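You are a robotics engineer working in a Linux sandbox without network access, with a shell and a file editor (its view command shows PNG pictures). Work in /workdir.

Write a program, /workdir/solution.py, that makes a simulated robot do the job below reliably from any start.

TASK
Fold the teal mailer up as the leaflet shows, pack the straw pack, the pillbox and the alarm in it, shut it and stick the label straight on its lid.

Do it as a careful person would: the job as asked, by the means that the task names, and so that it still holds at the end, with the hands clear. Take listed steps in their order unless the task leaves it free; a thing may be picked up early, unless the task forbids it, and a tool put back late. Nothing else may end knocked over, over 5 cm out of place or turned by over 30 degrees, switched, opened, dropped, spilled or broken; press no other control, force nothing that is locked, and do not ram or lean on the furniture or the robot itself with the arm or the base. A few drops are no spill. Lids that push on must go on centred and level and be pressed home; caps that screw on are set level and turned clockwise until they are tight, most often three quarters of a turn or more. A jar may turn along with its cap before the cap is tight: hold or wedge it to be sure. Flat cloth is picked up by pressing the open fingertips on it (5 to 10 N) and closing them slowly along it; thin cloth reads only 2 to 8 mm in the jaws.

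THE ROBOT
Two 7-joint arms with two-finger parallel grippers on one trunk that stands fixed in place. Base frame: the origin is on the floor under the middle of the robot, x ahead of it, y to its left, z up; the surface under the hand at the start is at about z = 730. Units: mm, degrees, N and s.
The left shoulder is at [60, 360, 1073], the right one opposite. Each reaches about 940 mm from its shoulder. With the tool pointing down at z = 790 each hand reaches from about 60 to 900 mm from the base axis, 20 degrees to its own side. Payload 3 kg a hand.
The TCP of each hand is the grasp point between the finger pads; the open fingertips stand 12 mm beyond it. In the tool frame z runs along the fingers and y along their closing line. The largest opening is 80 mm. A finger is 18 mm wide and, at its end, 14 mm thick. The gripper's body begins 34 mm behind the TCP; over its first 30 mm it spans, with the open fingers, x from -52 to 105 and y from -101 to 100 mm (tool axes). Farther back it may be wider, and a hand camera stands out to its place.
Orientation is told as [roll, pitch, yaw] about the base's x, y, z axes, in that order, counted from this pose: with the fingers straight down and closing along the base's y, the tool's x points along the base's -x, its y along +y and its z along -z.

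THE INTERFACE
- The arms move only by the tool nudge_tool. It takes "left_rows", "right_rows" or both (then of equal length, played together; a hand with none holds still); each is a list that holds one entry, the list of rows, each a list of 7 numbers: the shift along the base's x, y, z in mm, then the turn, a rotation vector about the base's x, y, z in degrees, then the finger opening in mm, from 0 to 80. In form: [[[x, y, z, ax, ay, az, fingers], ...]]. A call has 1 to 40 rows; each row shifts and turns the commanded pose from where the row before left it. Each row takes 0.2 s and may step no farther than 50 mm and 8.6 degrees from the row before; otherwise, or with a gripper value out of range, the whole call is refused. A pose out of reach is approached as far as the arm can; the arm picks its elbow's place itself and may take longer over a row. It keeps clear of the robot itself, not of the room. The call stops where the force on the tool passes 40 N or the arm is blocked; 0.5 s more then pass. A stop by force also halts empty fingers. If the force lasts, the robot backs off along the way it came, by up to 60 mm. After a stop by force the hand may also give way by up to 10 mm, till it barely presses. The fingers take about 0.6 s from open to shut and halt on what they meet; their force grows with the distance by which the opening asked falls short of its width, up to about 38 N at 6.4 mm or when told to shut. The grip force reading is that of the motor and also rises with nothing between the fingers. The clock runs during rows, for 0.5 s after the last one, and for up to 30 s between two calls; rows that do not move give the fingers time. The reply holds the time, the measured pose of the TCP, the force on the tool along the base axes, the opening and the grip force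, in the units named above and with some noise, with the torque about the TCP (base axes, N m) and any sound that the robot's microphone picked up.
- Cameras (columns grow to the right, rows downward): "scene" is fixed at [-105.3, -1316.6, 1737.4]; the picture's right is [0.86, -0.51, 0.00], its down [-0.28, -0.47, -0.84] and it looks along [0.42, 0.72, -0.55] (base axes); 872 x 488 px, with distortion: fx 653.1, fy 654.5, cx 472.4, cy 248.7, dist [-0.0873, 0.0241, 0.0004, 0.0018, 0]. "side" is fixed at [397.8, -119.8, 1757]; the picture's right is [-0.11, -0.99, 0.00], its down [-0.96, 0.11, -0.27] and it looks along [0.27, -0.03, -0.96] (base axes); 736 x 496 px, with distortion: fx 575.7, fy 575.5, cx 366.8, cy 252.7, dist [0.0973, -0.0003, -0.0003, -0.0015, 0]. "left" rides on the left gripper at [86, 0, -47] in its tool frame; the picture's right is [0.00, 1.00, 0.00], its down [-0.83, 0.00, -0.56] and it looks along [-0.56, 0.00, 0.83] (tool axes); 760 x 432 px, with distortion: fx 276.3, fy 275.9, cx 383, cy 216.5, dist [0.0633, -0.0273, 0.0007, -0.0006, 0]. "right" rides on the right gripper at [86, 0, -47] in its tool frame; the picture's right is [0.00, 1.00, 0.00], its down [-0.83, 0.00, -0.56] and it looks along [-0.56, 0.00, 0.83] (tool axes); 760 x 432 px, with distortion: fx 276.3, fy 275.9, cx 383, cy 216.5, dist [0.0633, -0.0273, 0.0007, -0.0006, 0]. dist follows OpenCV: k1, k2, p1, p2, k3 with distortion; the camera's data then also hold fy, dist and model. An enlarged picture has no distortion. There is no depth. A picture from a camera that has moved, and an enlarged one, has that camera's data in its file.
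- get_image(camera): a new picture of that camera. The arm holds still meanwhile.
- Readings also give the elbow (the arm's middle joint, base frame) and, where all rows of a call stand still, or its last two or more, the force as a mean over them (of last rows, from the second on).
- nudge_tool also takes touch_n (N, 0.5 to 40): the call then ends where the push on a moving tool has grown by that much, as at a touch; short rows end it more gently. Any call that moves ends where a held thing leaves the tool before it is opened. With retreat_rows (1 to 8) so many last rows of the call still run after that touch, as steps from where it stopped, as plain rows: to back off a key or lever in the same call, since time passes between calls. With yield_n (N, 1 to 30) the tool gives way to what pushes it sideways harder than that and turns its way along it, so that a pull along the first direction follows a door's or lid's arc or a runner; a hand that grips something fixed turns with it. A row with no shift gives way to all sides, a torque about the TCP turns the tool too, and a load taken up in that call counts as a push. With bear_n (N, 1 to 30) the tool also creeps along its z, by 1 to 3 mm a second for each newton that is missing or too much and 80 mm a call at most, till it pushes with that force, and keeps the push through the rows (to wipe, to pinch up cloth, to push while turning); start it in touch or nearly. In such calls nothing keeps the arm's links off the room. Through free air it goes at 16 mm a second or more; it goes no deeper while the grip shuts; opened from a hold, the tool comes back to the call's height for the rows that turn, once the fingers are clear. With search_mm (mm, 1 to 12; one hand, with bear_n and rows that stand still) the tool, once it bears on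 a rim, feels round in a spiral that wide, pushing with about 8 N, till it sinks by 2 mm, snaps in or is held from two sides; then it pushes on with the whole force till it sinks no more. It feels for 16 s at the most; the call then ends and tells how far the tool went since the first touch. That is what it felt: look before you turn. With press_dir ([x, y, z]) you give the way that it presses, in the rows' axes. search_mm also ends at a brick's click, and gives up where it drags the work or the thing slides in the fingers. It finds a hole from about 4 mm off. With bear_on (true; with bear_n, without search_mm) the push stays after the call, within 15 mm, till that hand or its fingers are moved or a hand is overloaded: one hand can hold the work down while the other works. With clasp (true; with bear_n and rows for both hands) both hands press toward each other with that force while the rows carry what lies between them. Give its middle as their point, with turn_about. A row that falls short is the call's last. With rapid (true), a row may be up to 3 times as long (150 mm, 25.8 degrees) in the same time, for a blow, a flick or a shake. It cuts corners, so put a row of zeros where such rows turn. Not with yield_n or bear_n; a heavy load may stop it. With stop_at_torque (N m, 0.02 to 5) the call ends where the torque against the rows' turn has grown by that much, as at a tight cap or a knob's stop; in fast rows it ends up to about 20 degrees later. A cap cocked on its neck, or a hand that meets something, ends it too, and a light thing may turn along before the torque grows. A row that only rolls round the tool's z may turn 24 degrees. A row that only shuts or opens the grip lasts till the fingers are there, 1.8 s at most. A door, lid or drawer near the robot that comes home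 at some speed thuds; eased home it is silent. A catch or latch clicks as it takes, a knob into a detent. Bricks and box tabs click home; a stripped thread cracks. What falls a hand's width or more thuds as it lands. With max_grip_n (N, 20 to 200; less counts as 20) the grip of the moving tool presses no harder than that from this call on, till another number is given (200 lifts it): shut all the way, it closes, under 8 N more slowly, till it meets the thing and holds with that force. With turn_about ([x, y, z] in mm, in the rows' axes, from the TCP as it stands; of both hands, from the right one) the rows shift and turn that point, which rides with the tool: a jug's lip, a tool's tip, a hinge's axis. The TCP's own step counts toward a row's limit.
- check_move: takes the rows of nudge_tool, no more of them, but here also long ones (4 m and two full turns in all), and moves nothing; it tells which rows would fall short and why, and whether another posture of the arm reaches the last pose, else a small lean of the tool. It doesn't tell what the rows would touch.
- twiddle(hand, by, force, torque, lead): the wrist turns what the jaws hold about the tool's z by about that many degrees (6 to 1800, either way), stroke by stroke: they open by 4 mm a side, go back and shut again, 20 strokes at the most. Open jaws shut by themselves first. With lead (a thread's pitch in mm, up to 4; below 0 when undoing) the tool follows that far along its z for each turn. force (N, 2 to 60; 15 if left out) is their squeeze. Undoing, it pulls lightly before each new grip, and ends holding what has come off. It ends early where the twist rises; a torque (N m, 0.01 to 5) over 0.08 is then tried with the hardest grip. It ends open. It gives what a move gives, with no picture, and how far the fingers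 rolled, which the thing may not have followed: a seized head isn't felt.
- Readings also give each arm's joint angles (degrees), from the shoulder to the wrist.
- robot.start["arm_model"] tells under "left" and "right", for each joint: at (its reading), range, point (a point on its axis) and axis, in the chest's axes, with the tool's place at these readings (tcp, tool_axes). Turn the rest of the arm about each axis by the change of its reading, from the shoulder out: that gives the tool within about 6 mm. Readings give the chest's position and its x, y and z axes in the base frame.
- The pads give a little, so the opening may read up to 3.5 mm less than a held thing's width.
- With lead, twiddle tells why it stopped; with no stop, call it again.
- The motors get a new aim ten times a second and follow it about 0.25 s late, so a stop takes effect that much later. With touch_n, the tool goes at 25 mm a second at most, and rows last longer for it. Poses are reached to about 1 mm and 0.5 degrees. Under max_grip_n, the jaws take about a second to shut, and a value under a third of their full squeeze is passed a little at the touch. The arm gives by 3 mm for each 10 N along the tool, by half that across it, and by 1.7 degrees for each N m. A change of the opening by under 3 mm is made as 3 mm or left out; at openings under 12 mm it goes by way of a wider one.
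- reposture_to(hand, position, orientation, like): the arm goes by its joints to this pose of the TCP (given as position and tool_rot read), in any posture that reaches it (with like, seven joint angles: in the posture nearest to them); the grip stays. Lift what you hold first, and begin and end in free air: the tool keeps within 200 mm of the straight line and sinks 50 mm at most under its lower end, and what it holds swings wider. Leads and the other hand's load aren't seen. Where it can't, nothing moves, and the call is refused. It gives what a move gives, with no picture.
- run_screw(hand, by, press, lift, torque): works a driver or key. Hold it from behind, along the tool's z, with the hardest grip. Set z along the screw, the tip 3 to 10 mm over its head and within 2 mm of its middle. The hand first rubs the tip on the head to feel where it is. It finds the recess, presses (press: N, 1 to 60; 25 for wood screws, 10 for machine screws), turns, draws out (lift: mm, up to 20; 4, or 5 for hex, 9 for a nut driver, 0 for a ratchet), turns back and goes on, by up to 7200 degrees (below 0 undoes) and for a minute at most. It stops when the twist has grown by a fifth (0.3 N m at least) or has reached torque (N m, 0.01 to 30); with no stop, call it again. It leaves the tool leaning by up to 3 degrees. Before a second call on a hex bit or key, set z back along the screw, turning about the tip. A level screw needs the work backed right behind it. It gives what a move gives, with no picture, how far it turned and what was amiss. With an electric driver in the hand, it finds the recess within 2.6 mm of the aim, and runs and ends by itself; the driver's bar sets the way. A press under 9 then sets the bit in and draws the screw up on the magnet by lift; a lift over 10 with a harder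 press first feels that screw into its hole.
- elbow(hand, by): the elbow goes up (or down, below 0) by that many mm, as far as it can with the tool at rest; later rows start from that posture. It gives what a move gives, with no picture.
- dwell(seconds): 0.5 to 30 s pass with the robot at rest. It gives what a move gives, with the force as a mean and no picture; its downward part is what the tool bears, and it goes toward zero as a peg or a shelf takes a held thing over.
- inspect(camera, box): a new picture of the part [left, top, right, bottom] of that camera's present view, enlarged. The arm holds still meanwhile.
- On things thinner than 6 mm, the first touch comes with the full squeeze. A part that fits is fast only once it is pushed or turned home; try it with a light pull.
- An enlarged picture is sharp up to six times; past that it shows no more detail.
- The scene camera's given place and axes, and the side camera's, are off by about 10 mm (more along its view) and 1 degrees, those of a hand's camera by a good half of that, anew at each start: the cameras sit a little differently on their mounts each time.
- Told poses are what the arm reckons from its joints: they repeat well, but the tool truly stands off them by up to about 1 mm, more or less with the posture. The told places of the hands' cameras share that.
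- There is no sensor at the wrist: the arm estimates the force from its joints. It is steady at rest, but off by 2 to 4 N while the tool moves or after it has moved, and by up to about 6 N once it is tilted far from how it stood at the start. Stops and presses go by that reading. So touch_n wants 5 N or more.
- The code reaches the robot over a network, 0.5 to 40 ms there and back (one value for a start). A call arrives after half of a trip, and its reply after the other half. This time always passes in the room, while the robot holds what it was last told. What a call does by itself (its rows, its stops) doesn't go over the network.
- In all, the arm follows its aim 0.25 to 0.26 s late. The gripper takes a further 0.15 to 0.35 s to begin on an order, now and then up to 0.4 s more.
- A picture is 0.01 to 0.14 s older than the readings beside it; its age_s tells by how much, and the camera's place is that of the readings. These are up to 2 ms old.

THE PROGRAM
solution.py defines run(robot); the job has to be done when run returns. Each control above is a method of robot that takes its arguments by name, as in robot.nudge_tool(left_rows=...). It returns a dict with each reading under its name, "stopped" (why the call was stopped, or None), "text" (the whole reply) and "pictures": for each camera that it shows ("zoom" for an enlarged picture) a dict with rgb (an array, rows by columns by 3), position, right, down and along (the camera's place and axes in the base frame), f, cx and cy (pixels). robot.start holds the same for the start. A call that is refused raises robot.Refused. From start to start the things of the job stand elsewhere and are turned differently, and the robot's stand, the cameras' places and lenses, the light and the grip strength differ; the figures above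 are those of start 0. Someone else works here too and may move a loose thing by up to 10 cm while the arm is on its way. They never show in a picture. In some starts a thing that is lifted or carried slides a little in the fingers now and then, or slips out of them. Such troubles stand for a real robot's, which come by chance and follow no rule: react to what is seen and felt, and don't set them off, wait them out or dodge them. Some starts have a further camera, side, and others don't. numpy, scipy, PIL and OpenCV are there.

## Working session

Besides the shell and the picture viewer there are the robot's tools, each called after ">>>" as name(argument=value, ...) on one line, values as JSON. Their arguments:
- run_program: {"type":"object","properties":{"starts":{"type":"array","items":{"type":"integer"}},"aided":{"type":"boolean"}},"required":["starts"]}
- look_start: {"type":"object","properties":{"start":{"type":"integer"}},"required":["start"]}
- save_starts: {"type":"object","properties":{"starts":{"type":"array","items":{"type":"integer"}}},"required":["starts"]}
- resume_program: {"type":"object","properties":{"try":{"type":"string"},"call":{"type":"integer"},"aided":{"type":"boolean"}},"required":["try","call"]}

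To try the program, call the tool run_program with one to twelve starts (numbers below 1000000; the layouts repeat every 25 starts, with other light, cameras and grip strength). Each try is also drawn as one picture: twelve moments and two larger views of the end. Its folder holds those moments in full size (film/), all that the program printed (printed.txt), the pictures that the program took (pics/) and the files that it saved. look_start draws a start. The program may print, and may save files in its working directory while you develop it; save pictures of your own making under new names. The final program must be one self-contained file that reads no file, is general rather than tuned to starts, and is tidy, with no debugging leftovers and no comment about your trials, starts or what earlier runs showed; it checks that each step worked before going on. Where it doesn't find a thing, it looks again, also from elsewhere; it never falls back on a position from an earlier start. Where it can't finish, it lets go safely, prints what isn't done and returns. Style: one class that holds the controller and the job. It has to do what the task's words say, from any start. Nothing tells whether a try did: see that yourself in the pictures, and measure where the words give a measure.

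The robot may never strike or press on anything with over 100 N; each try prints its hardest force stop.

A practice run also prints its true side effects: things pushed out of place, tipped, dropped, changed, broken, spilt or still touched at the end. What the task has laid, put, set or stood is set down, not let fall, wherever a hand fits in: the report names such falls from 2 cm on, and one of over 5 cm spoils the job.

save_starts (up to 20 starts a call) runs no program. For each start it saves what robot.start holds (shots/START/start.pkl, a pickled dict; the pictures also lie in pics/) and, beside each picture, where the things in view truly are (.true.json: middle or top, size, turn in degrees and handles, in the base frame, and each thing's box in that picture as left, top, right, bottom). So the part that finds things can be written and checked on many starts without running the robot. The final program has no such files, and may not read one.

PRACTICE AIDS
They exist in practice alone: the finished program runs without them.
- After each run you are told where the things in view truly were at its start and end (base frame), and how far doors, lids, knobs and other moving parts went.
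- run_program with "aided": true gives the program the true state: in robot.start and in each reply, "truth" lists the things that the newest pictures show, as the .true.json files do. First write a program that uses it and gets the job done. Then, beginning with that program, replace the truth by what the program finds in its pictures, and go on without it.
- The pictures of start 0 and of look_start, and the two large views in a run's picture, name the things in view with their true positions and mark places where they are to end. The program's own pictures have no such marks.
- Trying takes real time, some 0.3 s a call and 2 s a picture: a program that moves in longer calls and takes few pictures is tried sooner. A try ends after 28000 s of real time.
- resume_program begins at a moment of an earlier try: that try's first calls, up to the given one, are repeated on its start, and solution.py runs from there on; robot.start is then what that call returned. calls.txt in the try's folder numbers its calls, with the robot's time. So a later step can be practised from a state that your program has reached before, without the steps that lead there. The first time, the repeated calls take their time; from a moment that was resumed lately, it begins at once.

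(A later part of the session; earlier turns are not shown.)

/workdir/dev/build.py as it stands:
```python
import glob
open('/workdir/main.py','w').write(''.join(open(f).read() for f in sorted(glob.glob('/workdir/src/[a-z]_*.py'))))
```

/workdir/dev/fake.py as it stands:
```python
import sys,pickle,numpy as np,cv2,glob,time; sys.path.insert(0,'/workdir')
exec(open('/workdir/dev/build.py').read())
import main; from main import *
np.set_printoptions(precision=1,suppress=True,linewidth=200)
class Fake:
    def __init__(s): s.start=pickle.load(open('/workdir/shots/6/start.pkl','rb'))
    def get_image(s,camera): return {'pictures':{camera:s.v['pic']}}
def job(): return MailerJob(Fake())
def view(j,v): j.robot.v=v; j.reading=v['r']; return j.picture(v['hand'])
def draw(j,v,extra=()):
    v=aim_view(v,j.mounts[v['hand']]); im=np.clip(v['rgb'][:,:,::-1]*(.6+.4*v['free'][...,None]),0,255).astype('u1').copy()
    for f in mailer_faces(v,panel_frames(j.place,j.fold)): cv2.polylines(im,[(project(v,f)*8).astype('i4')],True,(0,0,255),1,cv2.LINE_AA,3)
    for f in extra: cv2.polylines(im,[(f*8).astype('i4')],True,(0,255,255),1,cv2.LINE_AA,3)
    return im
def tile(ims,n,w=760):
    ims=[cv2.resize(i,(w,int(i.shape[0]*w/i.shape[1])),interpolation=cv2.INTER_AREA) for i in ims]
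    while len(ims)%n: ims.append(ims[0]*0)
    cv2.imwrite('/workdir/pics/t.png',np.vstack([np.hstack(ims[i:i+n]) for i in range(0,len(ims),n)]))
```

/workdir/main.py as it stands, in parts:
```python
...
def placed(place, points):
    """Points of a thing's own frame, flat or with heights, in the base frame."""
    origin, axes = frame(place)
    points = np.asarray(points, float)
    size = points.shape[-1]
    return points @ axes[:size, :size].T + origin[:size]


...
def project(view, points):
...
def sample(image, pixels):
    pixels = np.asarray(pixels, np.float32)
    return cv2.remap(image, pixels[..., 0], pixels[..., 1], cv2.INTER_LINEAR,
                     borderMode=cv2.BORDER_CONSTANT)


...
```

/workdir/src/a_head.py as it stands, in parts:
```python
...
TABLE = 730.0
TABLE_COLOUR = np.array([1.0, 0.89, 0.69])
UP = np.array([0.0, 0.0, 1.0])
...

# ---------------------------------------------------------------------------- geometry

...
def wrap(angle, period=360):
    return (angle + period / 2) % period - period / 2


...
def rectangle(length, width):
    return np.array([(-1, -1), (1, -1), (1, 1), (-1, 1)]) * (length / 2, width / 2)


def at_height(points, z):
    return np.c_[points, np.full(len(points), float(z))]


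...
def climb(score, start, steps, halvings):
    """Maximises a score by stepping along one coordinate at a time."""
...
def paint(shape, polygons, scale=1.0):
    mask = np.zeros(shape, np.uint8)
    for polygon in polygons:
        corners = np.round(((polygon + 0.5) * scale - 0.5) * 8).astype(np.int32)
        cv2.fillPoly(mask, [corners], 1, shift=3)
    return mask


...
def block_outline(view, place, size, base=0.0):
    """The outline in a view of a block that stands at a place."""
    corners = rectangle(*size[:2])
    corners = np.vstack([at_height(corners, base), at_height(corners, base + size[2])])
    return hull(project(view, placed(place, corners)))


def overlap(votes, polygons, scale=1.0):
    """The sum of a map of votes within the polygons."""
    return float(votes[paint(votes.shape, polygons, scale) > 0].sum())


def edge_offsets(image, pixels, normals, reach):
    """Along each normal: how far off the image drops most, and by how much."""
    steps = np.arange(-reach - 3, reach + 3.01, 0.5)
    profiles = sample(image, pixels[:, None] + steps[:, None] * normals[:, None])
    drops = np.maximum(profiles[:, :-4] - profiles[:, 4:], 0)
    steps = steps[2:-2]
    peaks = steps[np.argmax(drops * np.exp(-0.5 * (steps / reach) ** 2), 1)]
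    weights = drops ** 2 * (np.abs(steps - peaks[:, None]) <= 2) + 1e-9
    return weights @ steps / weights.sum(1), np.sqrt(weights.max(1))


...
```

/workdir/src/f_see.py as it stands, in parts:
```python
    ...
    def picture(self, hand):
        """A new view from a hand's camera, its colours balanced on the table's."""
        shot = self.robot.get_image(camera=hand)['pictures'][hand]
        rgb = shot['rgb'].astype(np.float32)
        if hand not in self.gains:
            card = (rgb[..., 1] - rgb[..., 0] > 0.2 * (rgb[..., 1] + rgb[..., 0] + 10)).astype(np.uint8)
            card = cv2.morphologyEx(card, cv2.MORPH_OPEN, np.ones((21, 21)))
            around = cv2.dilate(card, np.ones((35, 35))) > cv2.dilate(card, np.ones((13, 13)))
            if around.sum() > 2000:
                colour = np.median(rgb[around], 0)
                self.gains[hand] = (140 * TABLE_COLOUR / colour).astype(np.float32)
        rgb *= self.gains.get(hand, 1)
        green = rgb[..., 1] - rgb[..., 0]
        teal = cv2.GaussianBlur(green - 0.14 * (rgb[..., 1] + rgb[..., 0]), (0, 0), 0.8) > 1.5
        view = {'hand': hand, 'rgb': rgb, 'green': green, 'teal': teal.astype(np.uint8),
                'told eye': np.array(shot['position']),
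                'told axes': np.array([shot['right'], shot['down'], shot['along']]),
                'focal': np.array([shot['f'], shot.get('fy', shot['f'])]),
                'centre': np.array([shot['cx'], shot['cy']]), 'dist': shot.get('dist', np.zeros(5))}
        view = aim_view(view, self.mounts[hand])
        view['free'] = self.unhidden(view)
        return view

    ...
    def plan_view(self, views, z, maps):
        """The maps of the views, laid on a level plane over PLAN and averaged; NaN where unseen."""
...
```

View /workdir/pics/lay.png

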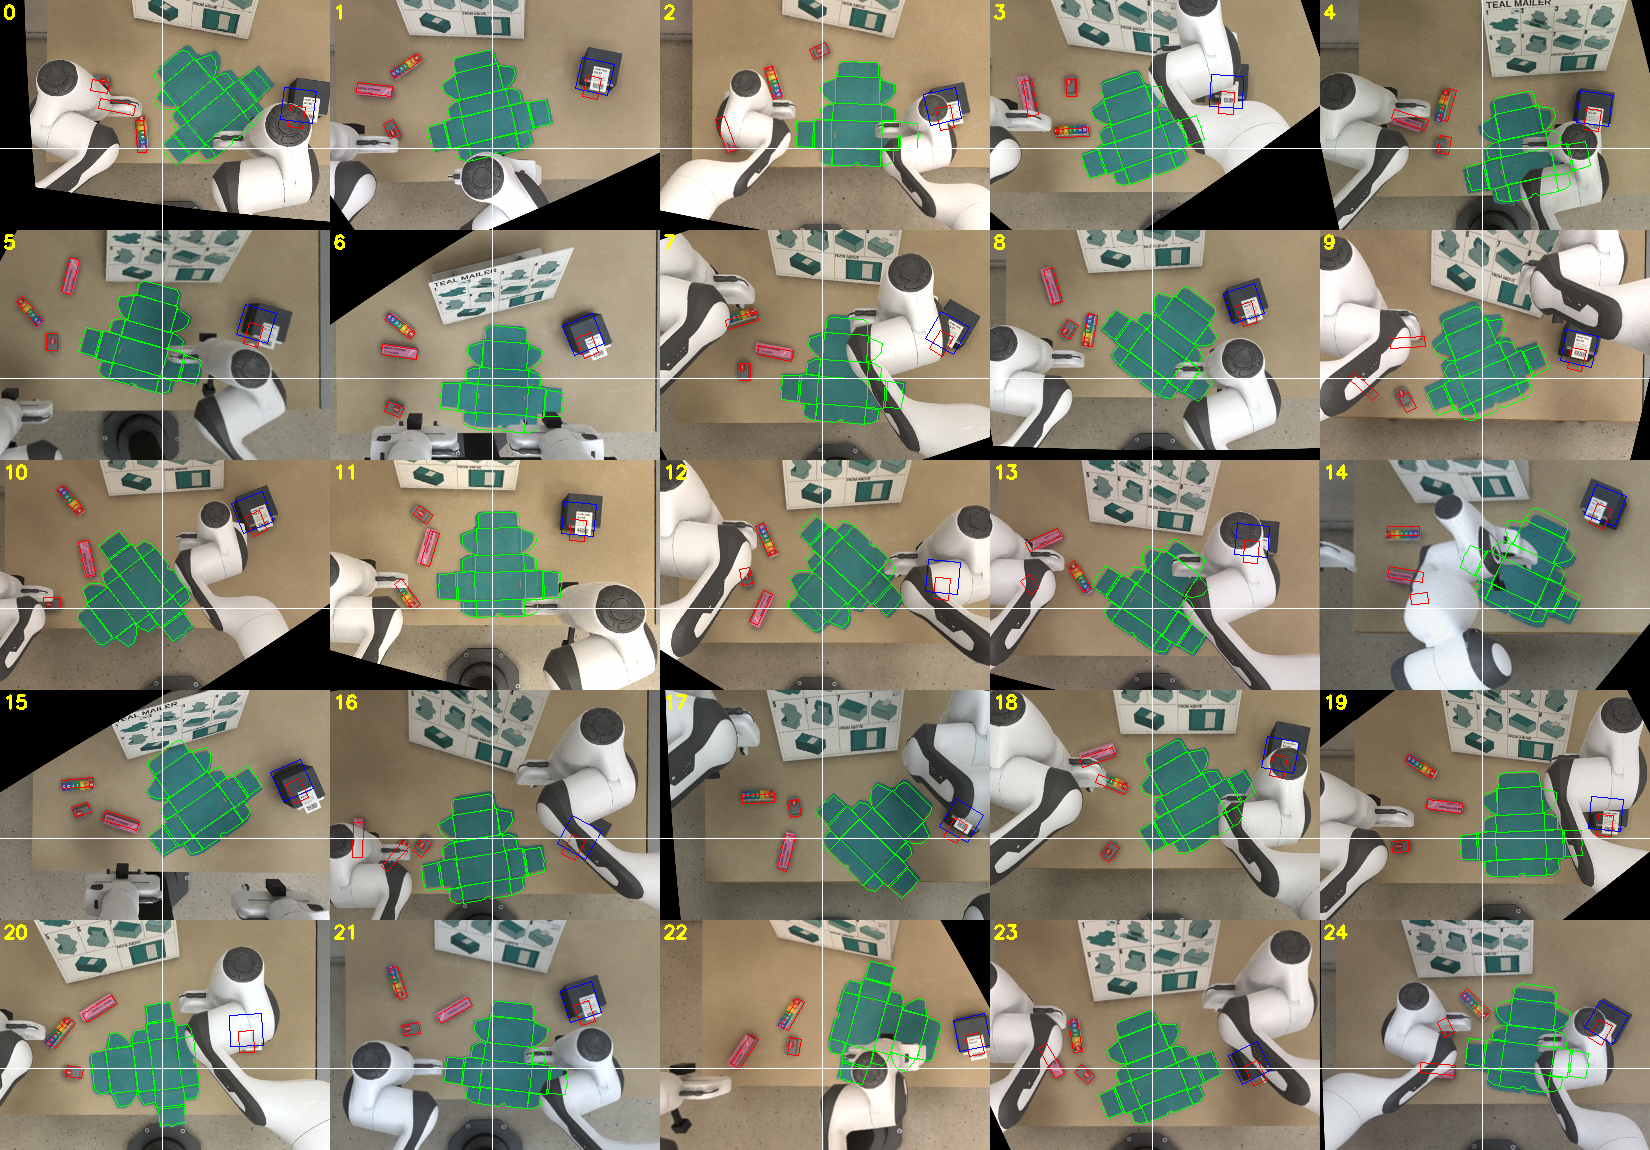

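View /workdir/pics/t.png

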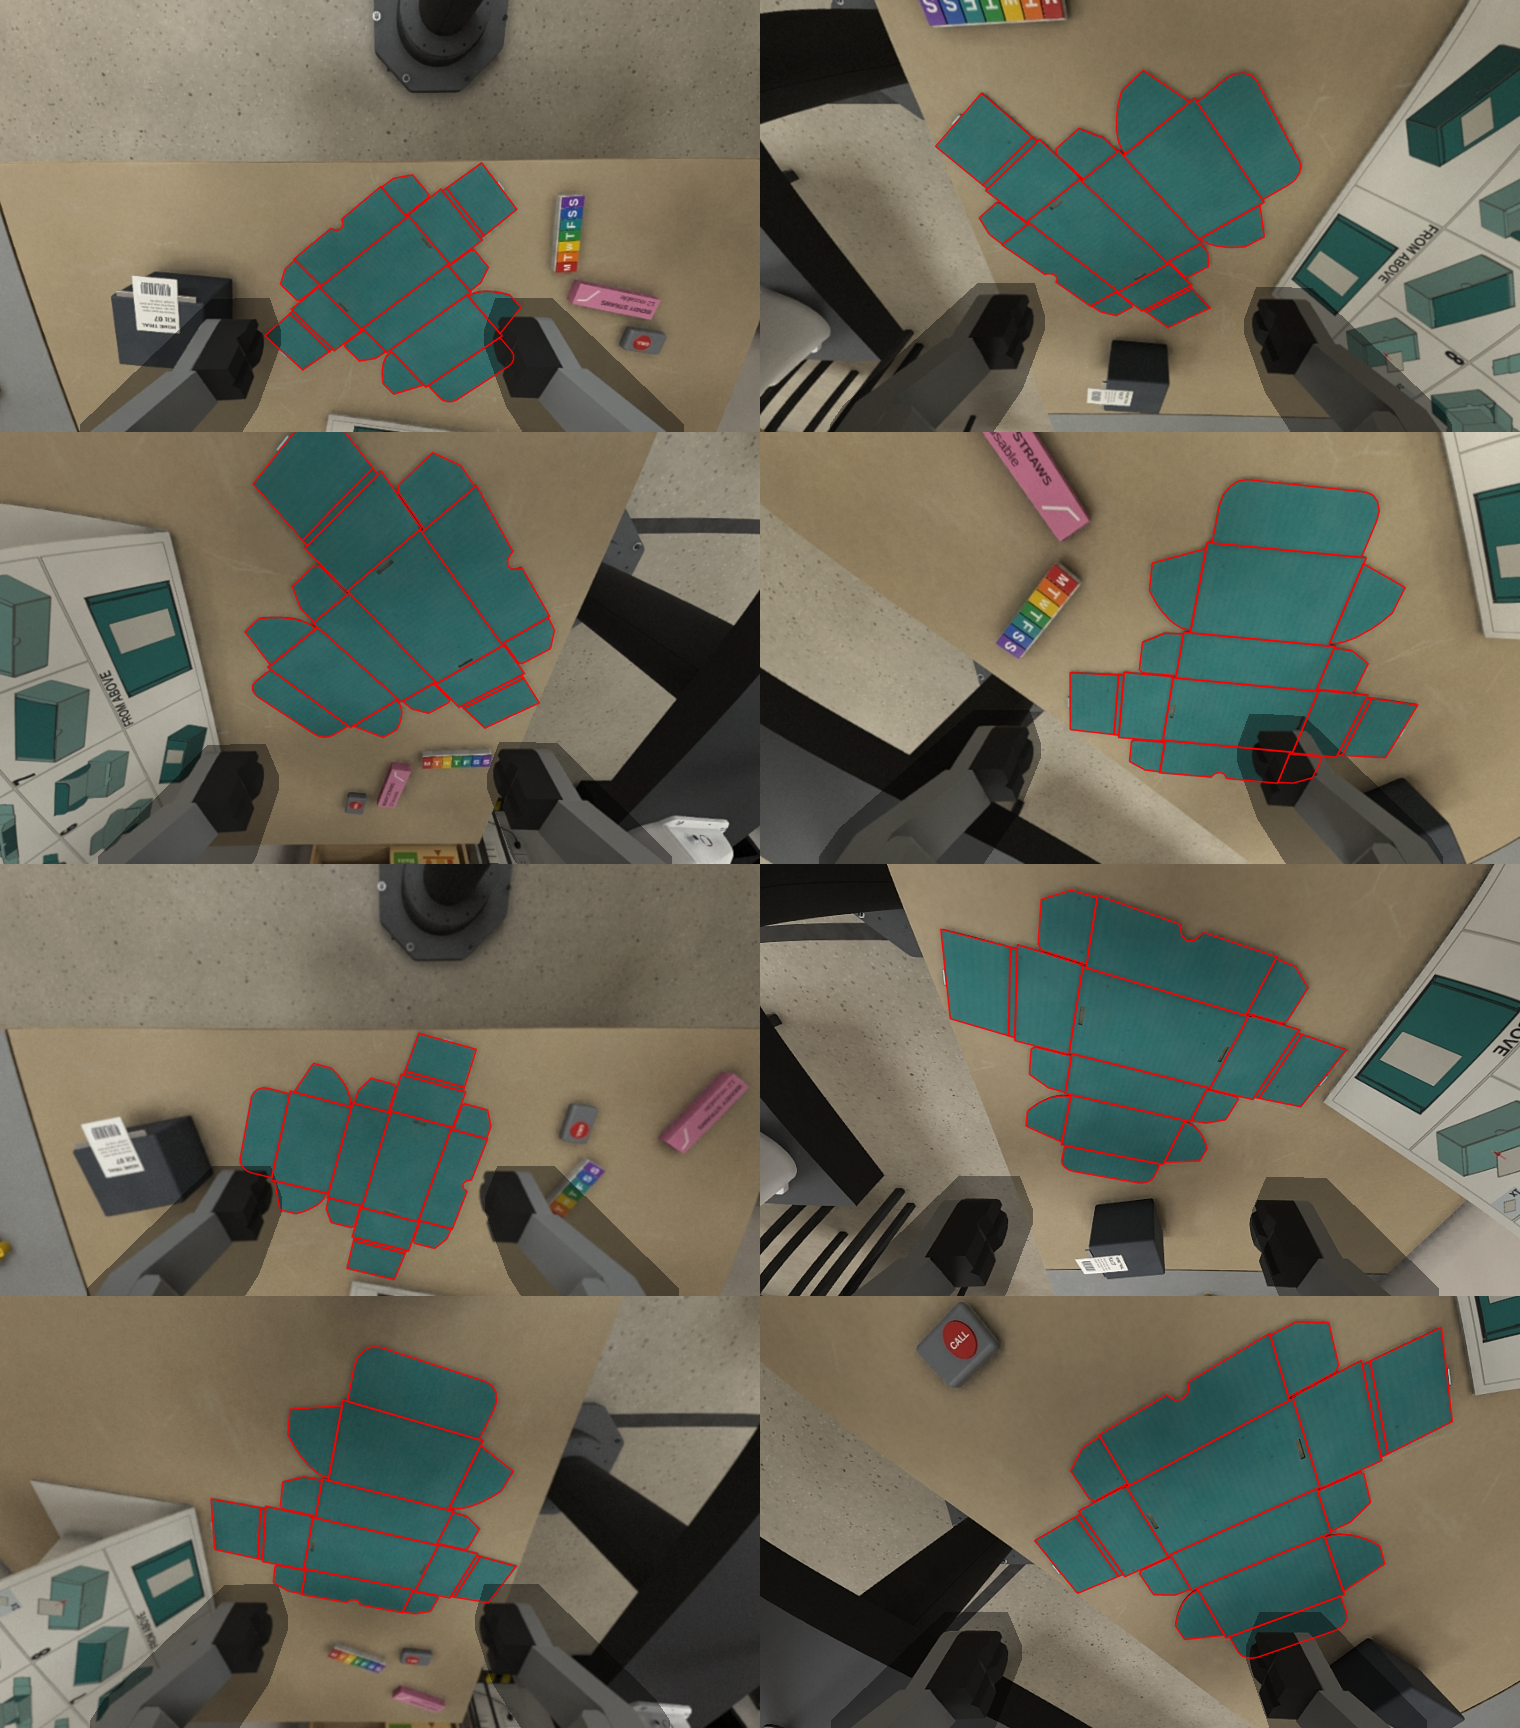

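```bash
cd /workdir/dev
cat > t_col.py <<'E'
from fake import *
rows=[]
for s in sorted(glob.glob('/workdir/runs/061_start*')):
    V=pickle.load(open(s+'/views.pkl','rb')); j=job(); j.mounts,j.gains,j.place=pickle.load(open(s+'/cal.pkl','rb'))
    T=V[-1]['truth']; ims=[]
    if s.endswith('100'): print({k:v for k,v in T.items() if not k.startswith('teal')})
    for n,tag in(('straw pack','survey'),('straw pack','straw pack'),('pillbox','survey'),('pillbox','pillbox'),('alarm','survey'),('alarm','alarm'),('label','label')):
        c=[v for v in V if v['tag']==tag]
        if not c: ims.append(np.zeros((100,200,3),'u1')); continue
        v=view(j,c[0]); t=c[0]['truth'][n]; g=np.dstack(np.meshgrid(np.arange(-100,100.),np.arange(50,-50.,-1))); z=75 if n=='label' else 16
        P=placed((*t['centre'][:2],t['yaw']),np.dstack([g,np.full(g.shape[:2],z)])); im=sample(v['rgb'],project(v,P)); ims.append(np.clip(im[:,:,::-1],0,255).astype('u1'))
        if s[-3:] in('100','105','114') and tag!='survey':
            print(s[-3:],n,[im[50+dy,100+dx].round().astype(int).tolist() for dx,dy in {'straw pack':[(0,12),(40,-12)],'pillbox':[(x,11) for x in range(-51,52,17)],'alarm':[(0,9),(22,0),(-22,10)],'label':[(0,-36),(45,-30)]}[n]])
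    rows.append(np.hstack(ims))
cv2.imwrite('/workdir/pics/t.png',np.vstack(rows))
E
python3 t_col.py; python3 - <<'E'
import pickle
for s in range(25):
    d=pickle.load(open(f'/workdir/shots/{s}/start.pkl','rb')); print(s,d['left_position'],d['right_position'],end=' | ')
E
```

```text
{'straw pack': {'name': 'straw pack', 'centre': [654.0, 167.0, 738.0], 'size': [130.0, 36.0, 16.0], 'yaw': -102.0, 'tilt': 0, 'foot_top_z': [730.0, 746.0]}, 'pillbox': {'name': 'pillbox', 'centre': [544.0, 79.0, 738.0], 'size': [119.0, 32.0, 16.0], 'yaw': -176.0, 'tilt': 0, 'foot_top_z': [730.0, 746.0]}, 'alarm': {'name': 'alarm', 'centre': [730.0, 230.0, 737.0], 'size': [62.0, 40.0, 15.0], 'yaw': -99.0, 'tilt': 0, 'foot_top_z': [730.0, 745.0]}, 'label': {'name': 'label', 'centre': [617.0, -499.0, 805.0], 'size': [55.0, 80.0, 0.0], 'yaw': -97.0, 'tilt': 0, 'foot_top_z': [805.0, 806.0]}, 'label feeder': {'name': 'label feeder', 'centre': [660.0, -505.0, 767.0], 'size': [120.0, 118.0, 75.0], 'yaw': -97.0, 'tilt': 0, 'foot_top_z': [730.0, 805.0]}}
100 straw pack [[168, 100, 121], [172, 105, 125]]
100 pillbox [[135, 44, 37], [165, 84, 34], [169, 137, 30], [44, 104, 50], [28, 97, 96], [32, 65, 126], [84, 50, 120]]
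100 alarm [[143, 40, 34], [105, 70, 66], [87, 88, 85]]
100 label [[194, 191, 180], [51, 52, 55]]
105 straw pack [[172, 108, 130], [171, 106, 129]]
105 pillbox [[125, 43, 39], [152, 75, 32], [154, 121, 30], [51, 95, 51], [44, 91, 89], [46, 66, 111], [78, 38, 109]]
105 alarm [[113, 42, 39], [113, 37, 29], [82, 80, 78]]
105 label [[177, 172, 162], [42, 44, 44]]
114 straw pack [[153, 93, 110], [161, 103, 119]]
114 pillbox [[106, 32, 27], [130, 67, 29], [127, 102, 25], [39, 79, 41], [36, 73, 70], [40, 58, 96], [71, 45, 92]]
114 alarm [[111, 35, 30], [84, 66, 63], [66, 66, 62]]
114 label [[179, 177, 165], [43, 46, 46]]
0 [563.5, 126.8, 976.5] [473.9, -258.6, 1036.5] | 1 [487.6, 307.5, 1008.8] [406.1, -57.7, 1059.5] | 2 [548.8, 187.7, 993.2] [496.9, -249.3, 981.5] | 3 [510.5, 306.3, 975.7] [669.7, -180.0, 966.9] | 4 [605.6, 182.8, 1005.3] [512.7, -258.2, 985.0] | 5 [502.4, 454.8, 1034.4] [636.4, -39.9, 1002.6] | 6 [470.8, 237.3, 1061.7] [479.1, -80.1, 1072.5] | 7 [627.6, 216.2, 1052.9] [556.2, -211.7, 1050.1] | 8 [528.4, 266.8, 993.3] [493.6, -174.6, 1056.9] | 9 [474.9, 257.1, 1016.2] [615.7, -189.5, 987.3] | 10 [509.8, 398.0, 970.7] [659.9, -172.5, 975.1] | 11 [578.5, 331.6, 977.9] [514.9, -152.1, 1075.3] | 12 [596.8, 284.4, 1052.3] [563.2, -240.9, 971.4] | 13 [584.1, 341.3, 1000.2] [553.5, -144.1, 1065.2] | 14 [510.8, 230.2, 1063.6] [557.2, -240.0, 986.3] | 15 [504.6, 131.6, 970.9] [503.7, -241.3, 1040.1] | 16 [404.0, 357.0, 977.8] [581.3, -116.4, 1069.3] | 17 [603.0, 214.9, 1072.8] [602.7, -329.4, 992.8] | 18 [533.5, 176.0, 1067.6] [493.2, -302.0, 977.2] | 19 [488.3, 224.0, 1042.0] [599.7, -320.6, 1072.6] | 20 [572.8, 397.9, 976.1] [638.0, -156.6, 999.6] | 21 [483.8, 244.8, 1022.3] [517.3, -178.4, 970.7] | 22 [539.0, 173.6, 1070.4] [607.2, -296.7, 987.5] | 23 [562.7, 345.4,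 1022.1] [614.2, -203.6, 1021.1] | 24 [598.6, 102.3, 981.5] [532.5, -291.5, 1008.8] | 
```

View /workdir/pics/t.png

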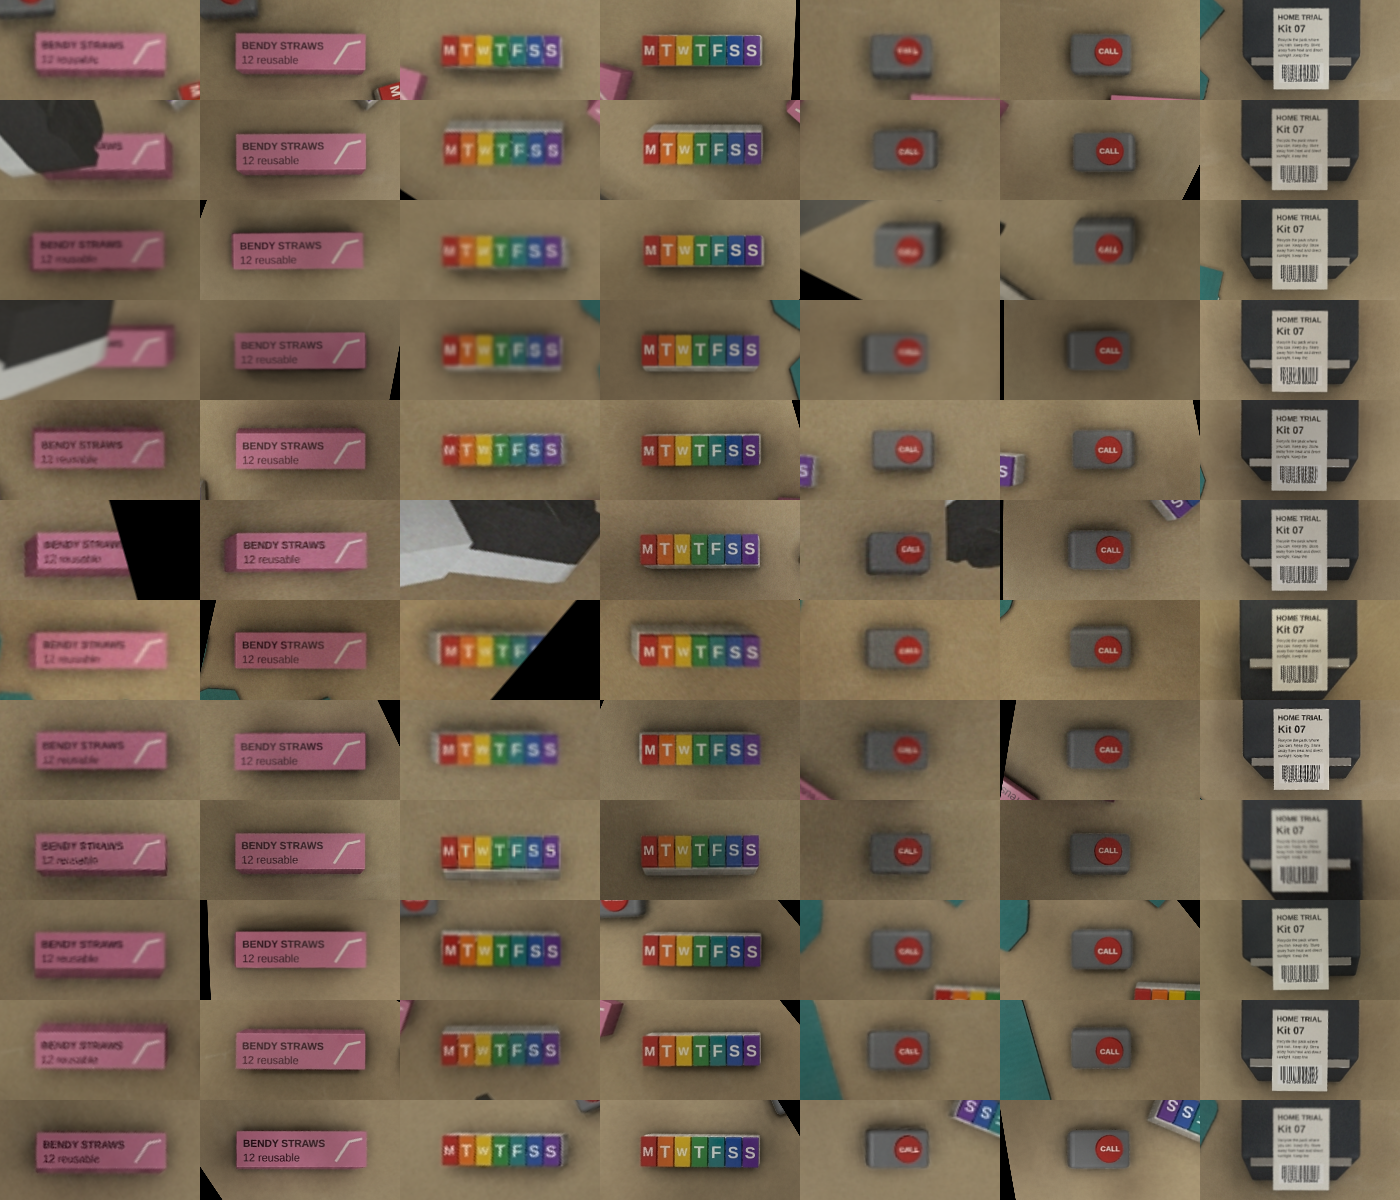

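```bash
cd /workdir; python3 - <<'E'
import re
p='src/a_head.py'; s=open(p).read()
a=s.index("TABLE_COLOUR"); b=s.index("UP = ")
s=s[:a]+s[b:]
a=s.index("ITEMS = "); b=s.index("# ------------------------------------------------------------------")
s=s[:a]+'''COLOURS = {'table': (140, 125, 97), 'pink': (165, 100, 120), 'red': (125, 40, 35),
           'orange': (150, 75, 32), 'yellow': (150, 120, 28), 'green': (45, 95, 48),
           'teal': (40, 88, 86), 'blue': (40, 63, 112), 'violet': (78, 45, 108),
           'grey': (80, 80, 77), 'white': (180, 177, 166), 'black': (42, 44, 46)}
# For each thing: its size, its colours, and the colours of which it has to show some.
THINGS = {'straw pack': ((130, 36, 16), 'pink', 'pink'),
          'pillbox': ((119, 32, 16), 'red orange yellow green teal blue violet', 'green blue violet'),
          'alarm': ((62, 40, 15), 'grey black red', 'red'),
          'feeder': ((120, 118, 75), 'grey black', 'white')}
ITEMS = ('straw pack', 'pillbox', 'alarm')
LEAFLET = np.array([(-210, 0, 0), (210, 0, 0), (210, 96, 265), (-210, 96, 265)], float)
LABEL = (55, 80)
LABEL_AHEAD = 43                # from the feeder's middle to the label's
LABEL_TAB = 26                  # the stiff end of the label that overhangs the peel bar
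LABEL_X = 21                    # where the leaflet shows the label on the lid
PLAN_STEP = 4                   # the grid on which the table is mapped
PLAN = np.mgrid[200.0:1100:PLAN_STEP, -700.0:750:PLAN_STEP].transpose(1, 2, 0)


'''+s[b:]
a=s.index("def edge_offsets")
s=s[:a]+'''def name_colours(rgb):
    """For each pixel, the number of the nearest of COLOURS; hue counts more than brightness."""
    def features(colours):
        logs = np.log(colours + 10)
        return logs - 0.72 * logs.mean(-1, keepdims=True)

    known = features(np.array(list(COLOURS.values()), np.float32))
    seen = features(cv2.GaussianBlur(rgb, (0, 0), 0.7))
    return np.argmax(seen @ known.T - (known ** 2).sum(1) / 2, -1).astype(np.uint8)


def coloured(view, names):
    return np.isin(view['colours'], [list(COLOURS).index(name) for name in names.split()])


def colour_votes(view, wanted, tolerated=''):
    """+1 where a view shows the wanted colours, 0 where tolerated ones or the robot, else -1."""
    return (2.0 * coloured(view, wanted) + coloured(view, tolerated) - 1).astype(np.float32) * view['free']


def plan_patch(length, width, yaw):
    """A rectangle as a filter on the grid of PLAN."""
    return paint((51, 51), [25 + placed((0, 0, yaw), rectangle(length, width))[:, ::-1] / PLAN_STEP])


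'''+s[a:]
s=s.replace('''    return float(votes[paint(votes.shape, polygons, scale) > 0].sum())''','''    return cv2.sumElems(votes * paint(votes.shape, polygons, scale))[0]''')
open(p,'w').write(s)
p='src/f_see.py'; s=open(p).read()
s=s.replace("(140 * TABLE_COLOUR / colour)","(COLOURS['table'] / colour)").replace("'teal': teal.astype(np.uint8),","'teal': teal.astype(np.uint8),\n                'colours': name_colours(rgb),")
s+='''
    def find_edge(self, views):
        """Where the table's near edge lies: beyond it, the plan turns from floor to table."""
        warmth = self.plan_view(views, TABLE, [np.log((view['rgb'][..., 0] + 5) / (view['rgb'][..., 2] + 5))
                                               for view in views])
        strip = warmth[:90, np.abs(PLAN[0, :, 1]) < 400]
        rises = np.nan_to_num(strip[3:] - strip[:-3]).clip(-0.15, 0.15).mean(1)
        rises = np.convolve(rises, [0.3, 0.4, 0.3], 'same')
        return PLAN[rises.argmax(), 0, 0] + 1.5 * PLAN_STEP if rises.max() > 0.04 else None

    def find_leaflet(self, views):
        votes = [cv2.resize(colour_votes(view, 'white', 'teal green grey black'), None,
                            fx=0.5, fy=0.5, interpolation=cv2.INTER_AREA) for view in views]
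        for view, vote in zip(views, votes):
            lower = placed(self.place, at_height(rectangle(460, 550), 0))

        def score(place):
            face = placed(place, LEAFLET * [1, 0.6, 0.6])
            return sum(overlap(vote, [project(view, face)], 0.5) for view, vote in zip(views, votes))

        return max((climb(score, (self.edge + 480, y, -90), (32, 32, 8), 3) for y in (-200, 0, 200)),
                   key=lambda found: found[1])[0]

    def find_thing(self, name, views):
        """The place of an item or of the feeder, or None if the views don't show it."""
        size, colours, marks = THINGS[name]
        plan, marked = (np.nan_to_num(self.plan_view(views, TABLE + size[2], [coloured(view, names) for view in views]))
                        for names in (colours, marks))
        best, place = 0.35, None
        for yaw in range(0, 180, 15):
            inner = plan_patch(*size[:2], yaw)
            around = plan_patch(size[0] + 40, size[1] + 40, yaw) - plan_patch(size[0] + 12, size[1] + 12, yaw)
            score = cv2.filter2D(plan, -1, inner / inner.sum() - 0.7 * around / around.sum())
            score *= (cv2.filter2D(marked, -1, inner / inner.sum()) > 0.06) & (PLAN[..., 0] > self.edge)
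            if score.max() > best:
                best, place = score.max(), (*PLAN[np.unravel_index(score.argmax(), score.shape)], yaw)
        if place is None:
            return None
        votes = [colour_votes(view, colours, 'white') for view in views]
        top = size[2] if name == 'pillbox' else 0

        def score(place):
            return sum(overlap(vote, [block_outline(view, place, (*size[:2], size[2] - top), top)])
                       for view, vote in zip(views, votes))

        self.best = best
        return climb(score, place, (8, 8, 8), 3)[0]

    def find_label(self, views, feeder):
        """The place of the label that the feeder offers: its tab points along its -Y."""
        votes = [colour_votes(view, 'white') for view in views]

        def score(place):
            face = placed(place, at_height(rectangle(*LABEL), THINGS['feeder'][0][2]))
            return sum(overlap(vote, [project(view, face)]) for view, vote in zip(views, votes))

        guesses = [(*placed((*feeder[:2], yaw), (0, -LABEL_AHEAD)), yaw) for yaw in feeder[2] + np.arange(0, 360, 90)]
        place, white = climb(score, max(guesses, key=score), (4, 4, 2), 4)
        return place if white > 0 else None
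'''
open(p,'w').write(s)
E
cd dev; cat > t_find.py <<'E'
from fake import *
ims=[]
for s in sorted(glob.glob('/workdir/runs/061_start*')):
    V=pickle.load(open(s+'/views.pkl','rb')); j=job(); j.mounts,j.gains,j.place=pickle.load(open(s+'/cal.pkl','rb')); T=V[0]['truth']; t0=time.time()
    vs=[view(j,v) for v in V]; j.edge=j.find_edge(vs[:2]); L=j.find_leaflet(vs[:6]); out=[]
    def err(p,n,T,per=180):
        if p is None: return 'None'
        if n not in T: return '?'
        t=T[n]; e=p-[*t['centre'][:2],t['yaw']]; e[2]=wrap(e[2],per); return f'{e}{j.best:.2f}'
    for n in ITEMS:
        out.append(err(j.find_thing(n,vs[:2]),n,T))
        for v,w in zip(V,vs):
            if v['tag']==n: out.append(err(j.find_thing(n,[w]),n,v['truth']))
    f=j.find_thing('feeder',vs[:2]); out.append('F'+err(f,'label feeder',T,90)); out.append(err(j.find_label(vs[:2],f),'label',T,360))
    for v,w in zip(V,vs):
        if v['tag']=='label': g=j.find_thing('feeder',[w]); out.append(err(j.find_label([w],g),'label',v['truth'],360) if g is not None else 'nof')
    print(s[-3:],j.edge,L-[j.edge,0,0],*out,'%.1fs'%(time.time()-t0))
    if s[-3:] in('100','114','116'):
        for v in(vs[1],vs[3]):
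            ims+=[draw(j,v,[project(v,placed(L,LEAFLET)),project(v,np.array([[j.edge,y,730] for y in range(-500,500,50)]))])]
        ims.append(np.array(list(COLOURS.values()),'u1')[vs[1]['colours']][:,:,::-1])
tile(ims,3,560)
E
python3 t_find.py
```

```text
Traceback (most recent call last):
  File "/workdir/dev/t_find.py", line 14, in <module>
    f=j.find_thing('feeder',vs[:2]); out.append('F'+err(f,'label feeder',T,90)); out.append(err(j.find_label(vs[:2],f),'label',T,360))
                                                                                                ~~~~~~~~~~~~^^^^^^^^^^
  File "/workdir/main.py", line 658, in find_label
    guesses = [(*placed((*feeder[:2], yaw), (0, -LABEL_AHEAD)), yaw) for yaw in feeder[2] + np.arange(0, 360, 90)]
                                                                                ~~~~~~^^^
TypeError: 'NoneType' object is not subscriptable
```

View /workdir/pics/t.png

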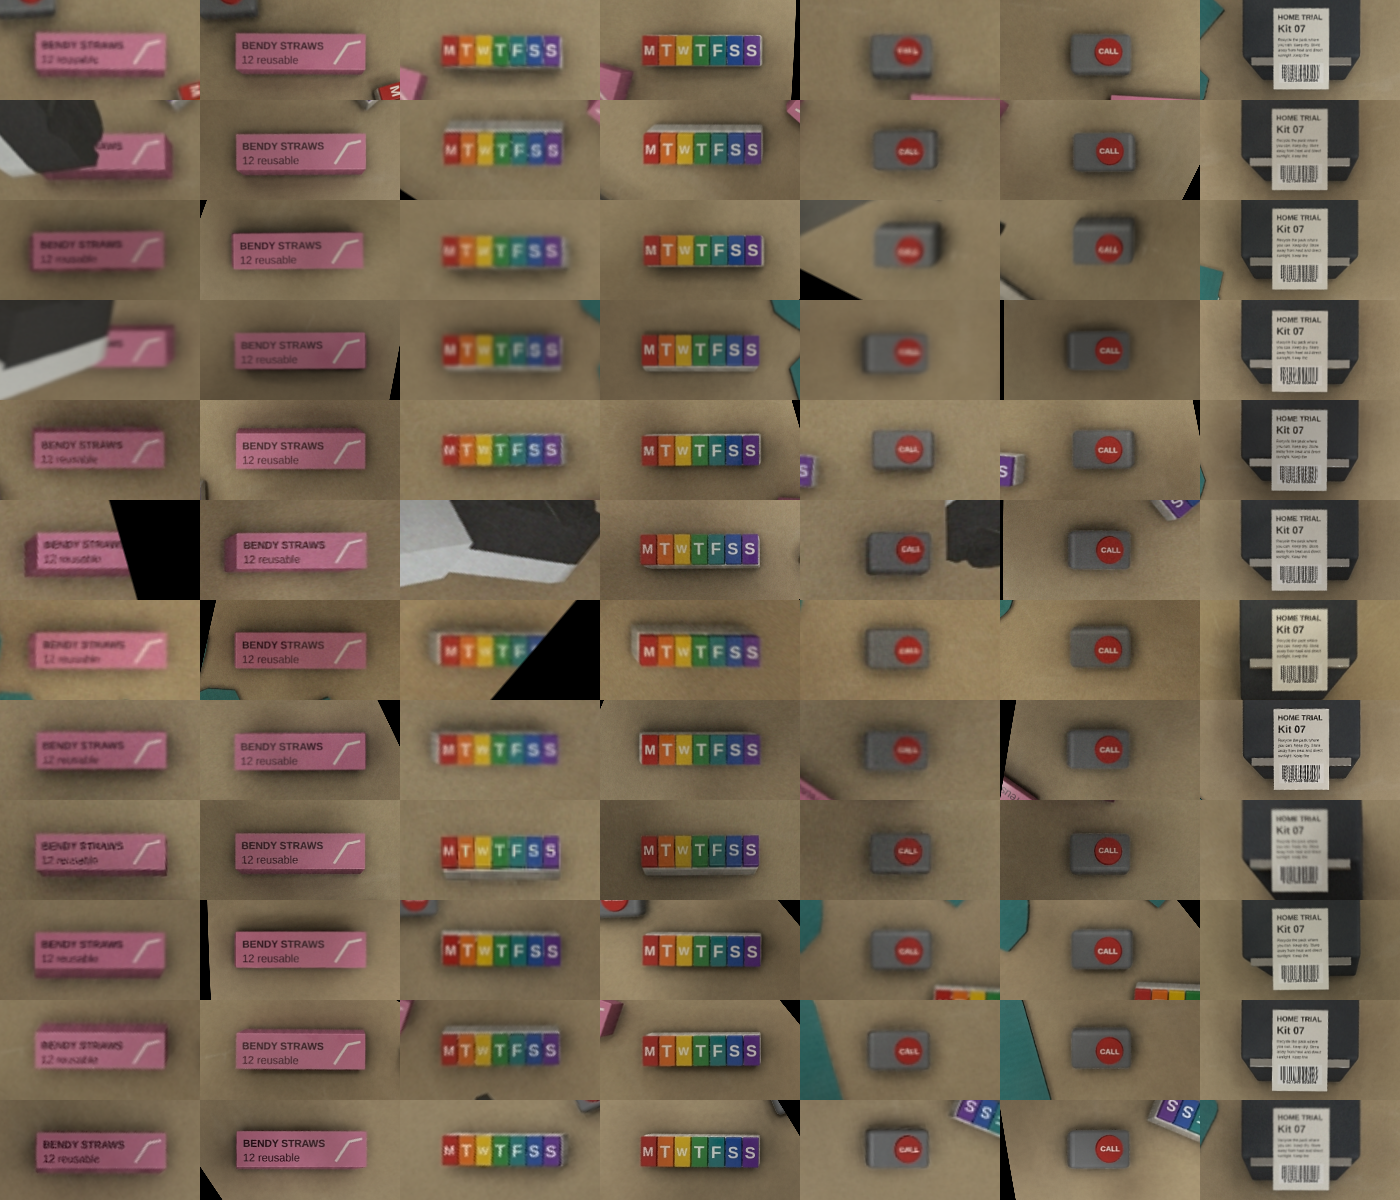

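```bash
cd /workdir/dev; sed -i "s/out.append(err(j.find_label(vs\[:2\],f),'label',T,360))/out.append(err(j.find_label(vs[:2],f),'label',T,360) if f is not None else '-')/" t_find.py; python3 t_find.py
```

```text
100 430.0 [ 504.  -96. -101.] [0. 1. 0.]0.94 [0. 0. 0.]0.92 [-1. -1.  2.]0.60 [0. 1. 0.]0.63 [-4.  0. -6.]0.81 [-3.  1.  1.]0.85 FNone - [ 1.4 -1.   0. ]0.68 [ 1.7 -0.5  0.2]0.62 3.1s
101 386.0 [536.  92. -94.] [0. 4. 0.]0.48 [-1.  0.  0.]0.86 [-5.  2.  2.]0.59 [-3. -1.  0.]0.64 [0. 1. 5.]0.86 [-4.  3.  1.]0.92 F? [ 0.3 -0.  -2. ]0.51 [0.9 0.7 0.5]0.70 [ 1.8  0.2 -0.5]0.67 2.9s
102 430.0 [ 540.  -52. -104.] [0. 2. 1.]0.88 [-1. -1.  0.]0.83 [ 0. -1.  0.]0.57 [ 0. -1.  1.]0.61 [-5.  1.  1.]0.76 [-5.  2.  1.]0.91 F[3. 9. 5.]0.41 [ 0.4  1.4 -1. ]0.41 [ 1.   0.8 -0.2]0.71 [1.1 1.1 0.2]0.65 2.7s
103 334.0 [520.  92. -99.] [3. 5. 5.]0.41 [1. 0. 0.]0.85 [ 2. -2. -1.]0.58 [ 0.  1. -2.]0.60 [-1. -2.  4.]0.76 [-2.  2.  2.]0.93 F? [-1.4 -1.   0.1]0.57 [-0.9  0.5 -0.5]0.67 [-1.   0.5  0.5]0.61 2.9s
104 334.0 [ 456. -260.  -87.] [ 0.  0. -1.]0.91 [ 2.  0. -1.]0.89 [ 0. -1.  3.]0.60 [ 1. -1.  1.]0.64 [-2.  1.  0.]0.72 [0. 1. 2.]0.80 F[3. 4. 2.]0.42 [-0.8  0.5  1. ]0.42 [ 453.9   75.3 -133. ]0.70 [-0.6  1.  -0.8]0.64 3.2s
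105 386.0 [476.   8. -91.] [5. 1. 2.]0.70 [ 3. -1.  0.]0.94 None [ 2. -1.  0.]0.71 [1. 0. 2.]0.78 [0. 2. 0.]0.92 F? [-0.7 -0.  -1.2]0.47 [0.2 0.9 0. ]0.73 [0.9 0.6 0.2]0.66 3.1s
110 434.0 [516. -16. -85.] [2. 1. 0.]0.89 [0. 0. 0.]0.86 [ 2. -2. -2.]0.52 [-1. -2. -2.]0.69 [ 0. -3. -3.]0.71 [-2.  1. -1.]0.86 F? [ 0.9 -3.2 -4. ]0.49 [-0.1  0.6  0. ]0.62 [ 0.9  1.3 -1. ]0.61 3.1s
112 386.0 [512. -72. -86.] [-2.  2.  1.]0.88 [1. 1. 0.]0.87 [-3. -2. -1.]0.54 [2. 1. 0.]0.61 [-4. -3.  0.]0.82 [-1.  3.  2.]0.92 F[ 199. -283.   -8.]0.75 None [ 1.1 -1.   0. ]0.69 [ 0.7 -0.8 -0.2]0.63 3.3s
114 430.0 [496.  40. -88.] [ 0.  2. -1.]0.89 [1. 0. 0.]0.85 [-3.  0. -1.]0.61 [-1.  0. -1.]0.67 [-2.  0.  2.]0.86 [-3.  4.  3.]0.95 F? None None [0.4 0.8 1. ]0.66 2.7s
116 286.0 [ 508.  100. -109.] [ 0.  2. -2.]0.97 [1. 1. 0.]0.88 [-1.  2. -2.]0.72 [-1.  0.  0.]0.72 [2. 0. 0.]0.79 [-1.  1.  0.]0.88 F[ 293. -393.  -12.]0.70 None [ 0.9 -0.4  0.8]0.73 [ 1.2 -0.5  0.2]0.62 2.8s
120 334.0 [540. 140. -78.] [1. 0. 0.]0.95 [1. 1. 0.]0.92 [0. 1. 0.]0.67 [-2.  1.  1.]0.67 [1. 1. 3.]0.81 [0. 2. 2.]0.89 F[0. 8. 4.]0.59 [-1.2 -1.2 -2. ]0.59 [-0.5  0.5 -1. ]0.69 [-1.   0.5 -0.5]0.64 2.9s
122 430.0 [ 512.  -56. -100.] [-1.  1. -1.]0.92 [2. 1. 0.]0.89 [-2.  0.  1.]0.61 [2. 0. 0.]0.68 [-2.  2.  2.]0.74 [ 0.  2. -1.]0.81 F? [-0.2 -1.2  0. ]0.67 [ 0.7 -0.9 -0.2]0.71 [ 0.9 -0.9 -1. ]0.64 2.7s
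```

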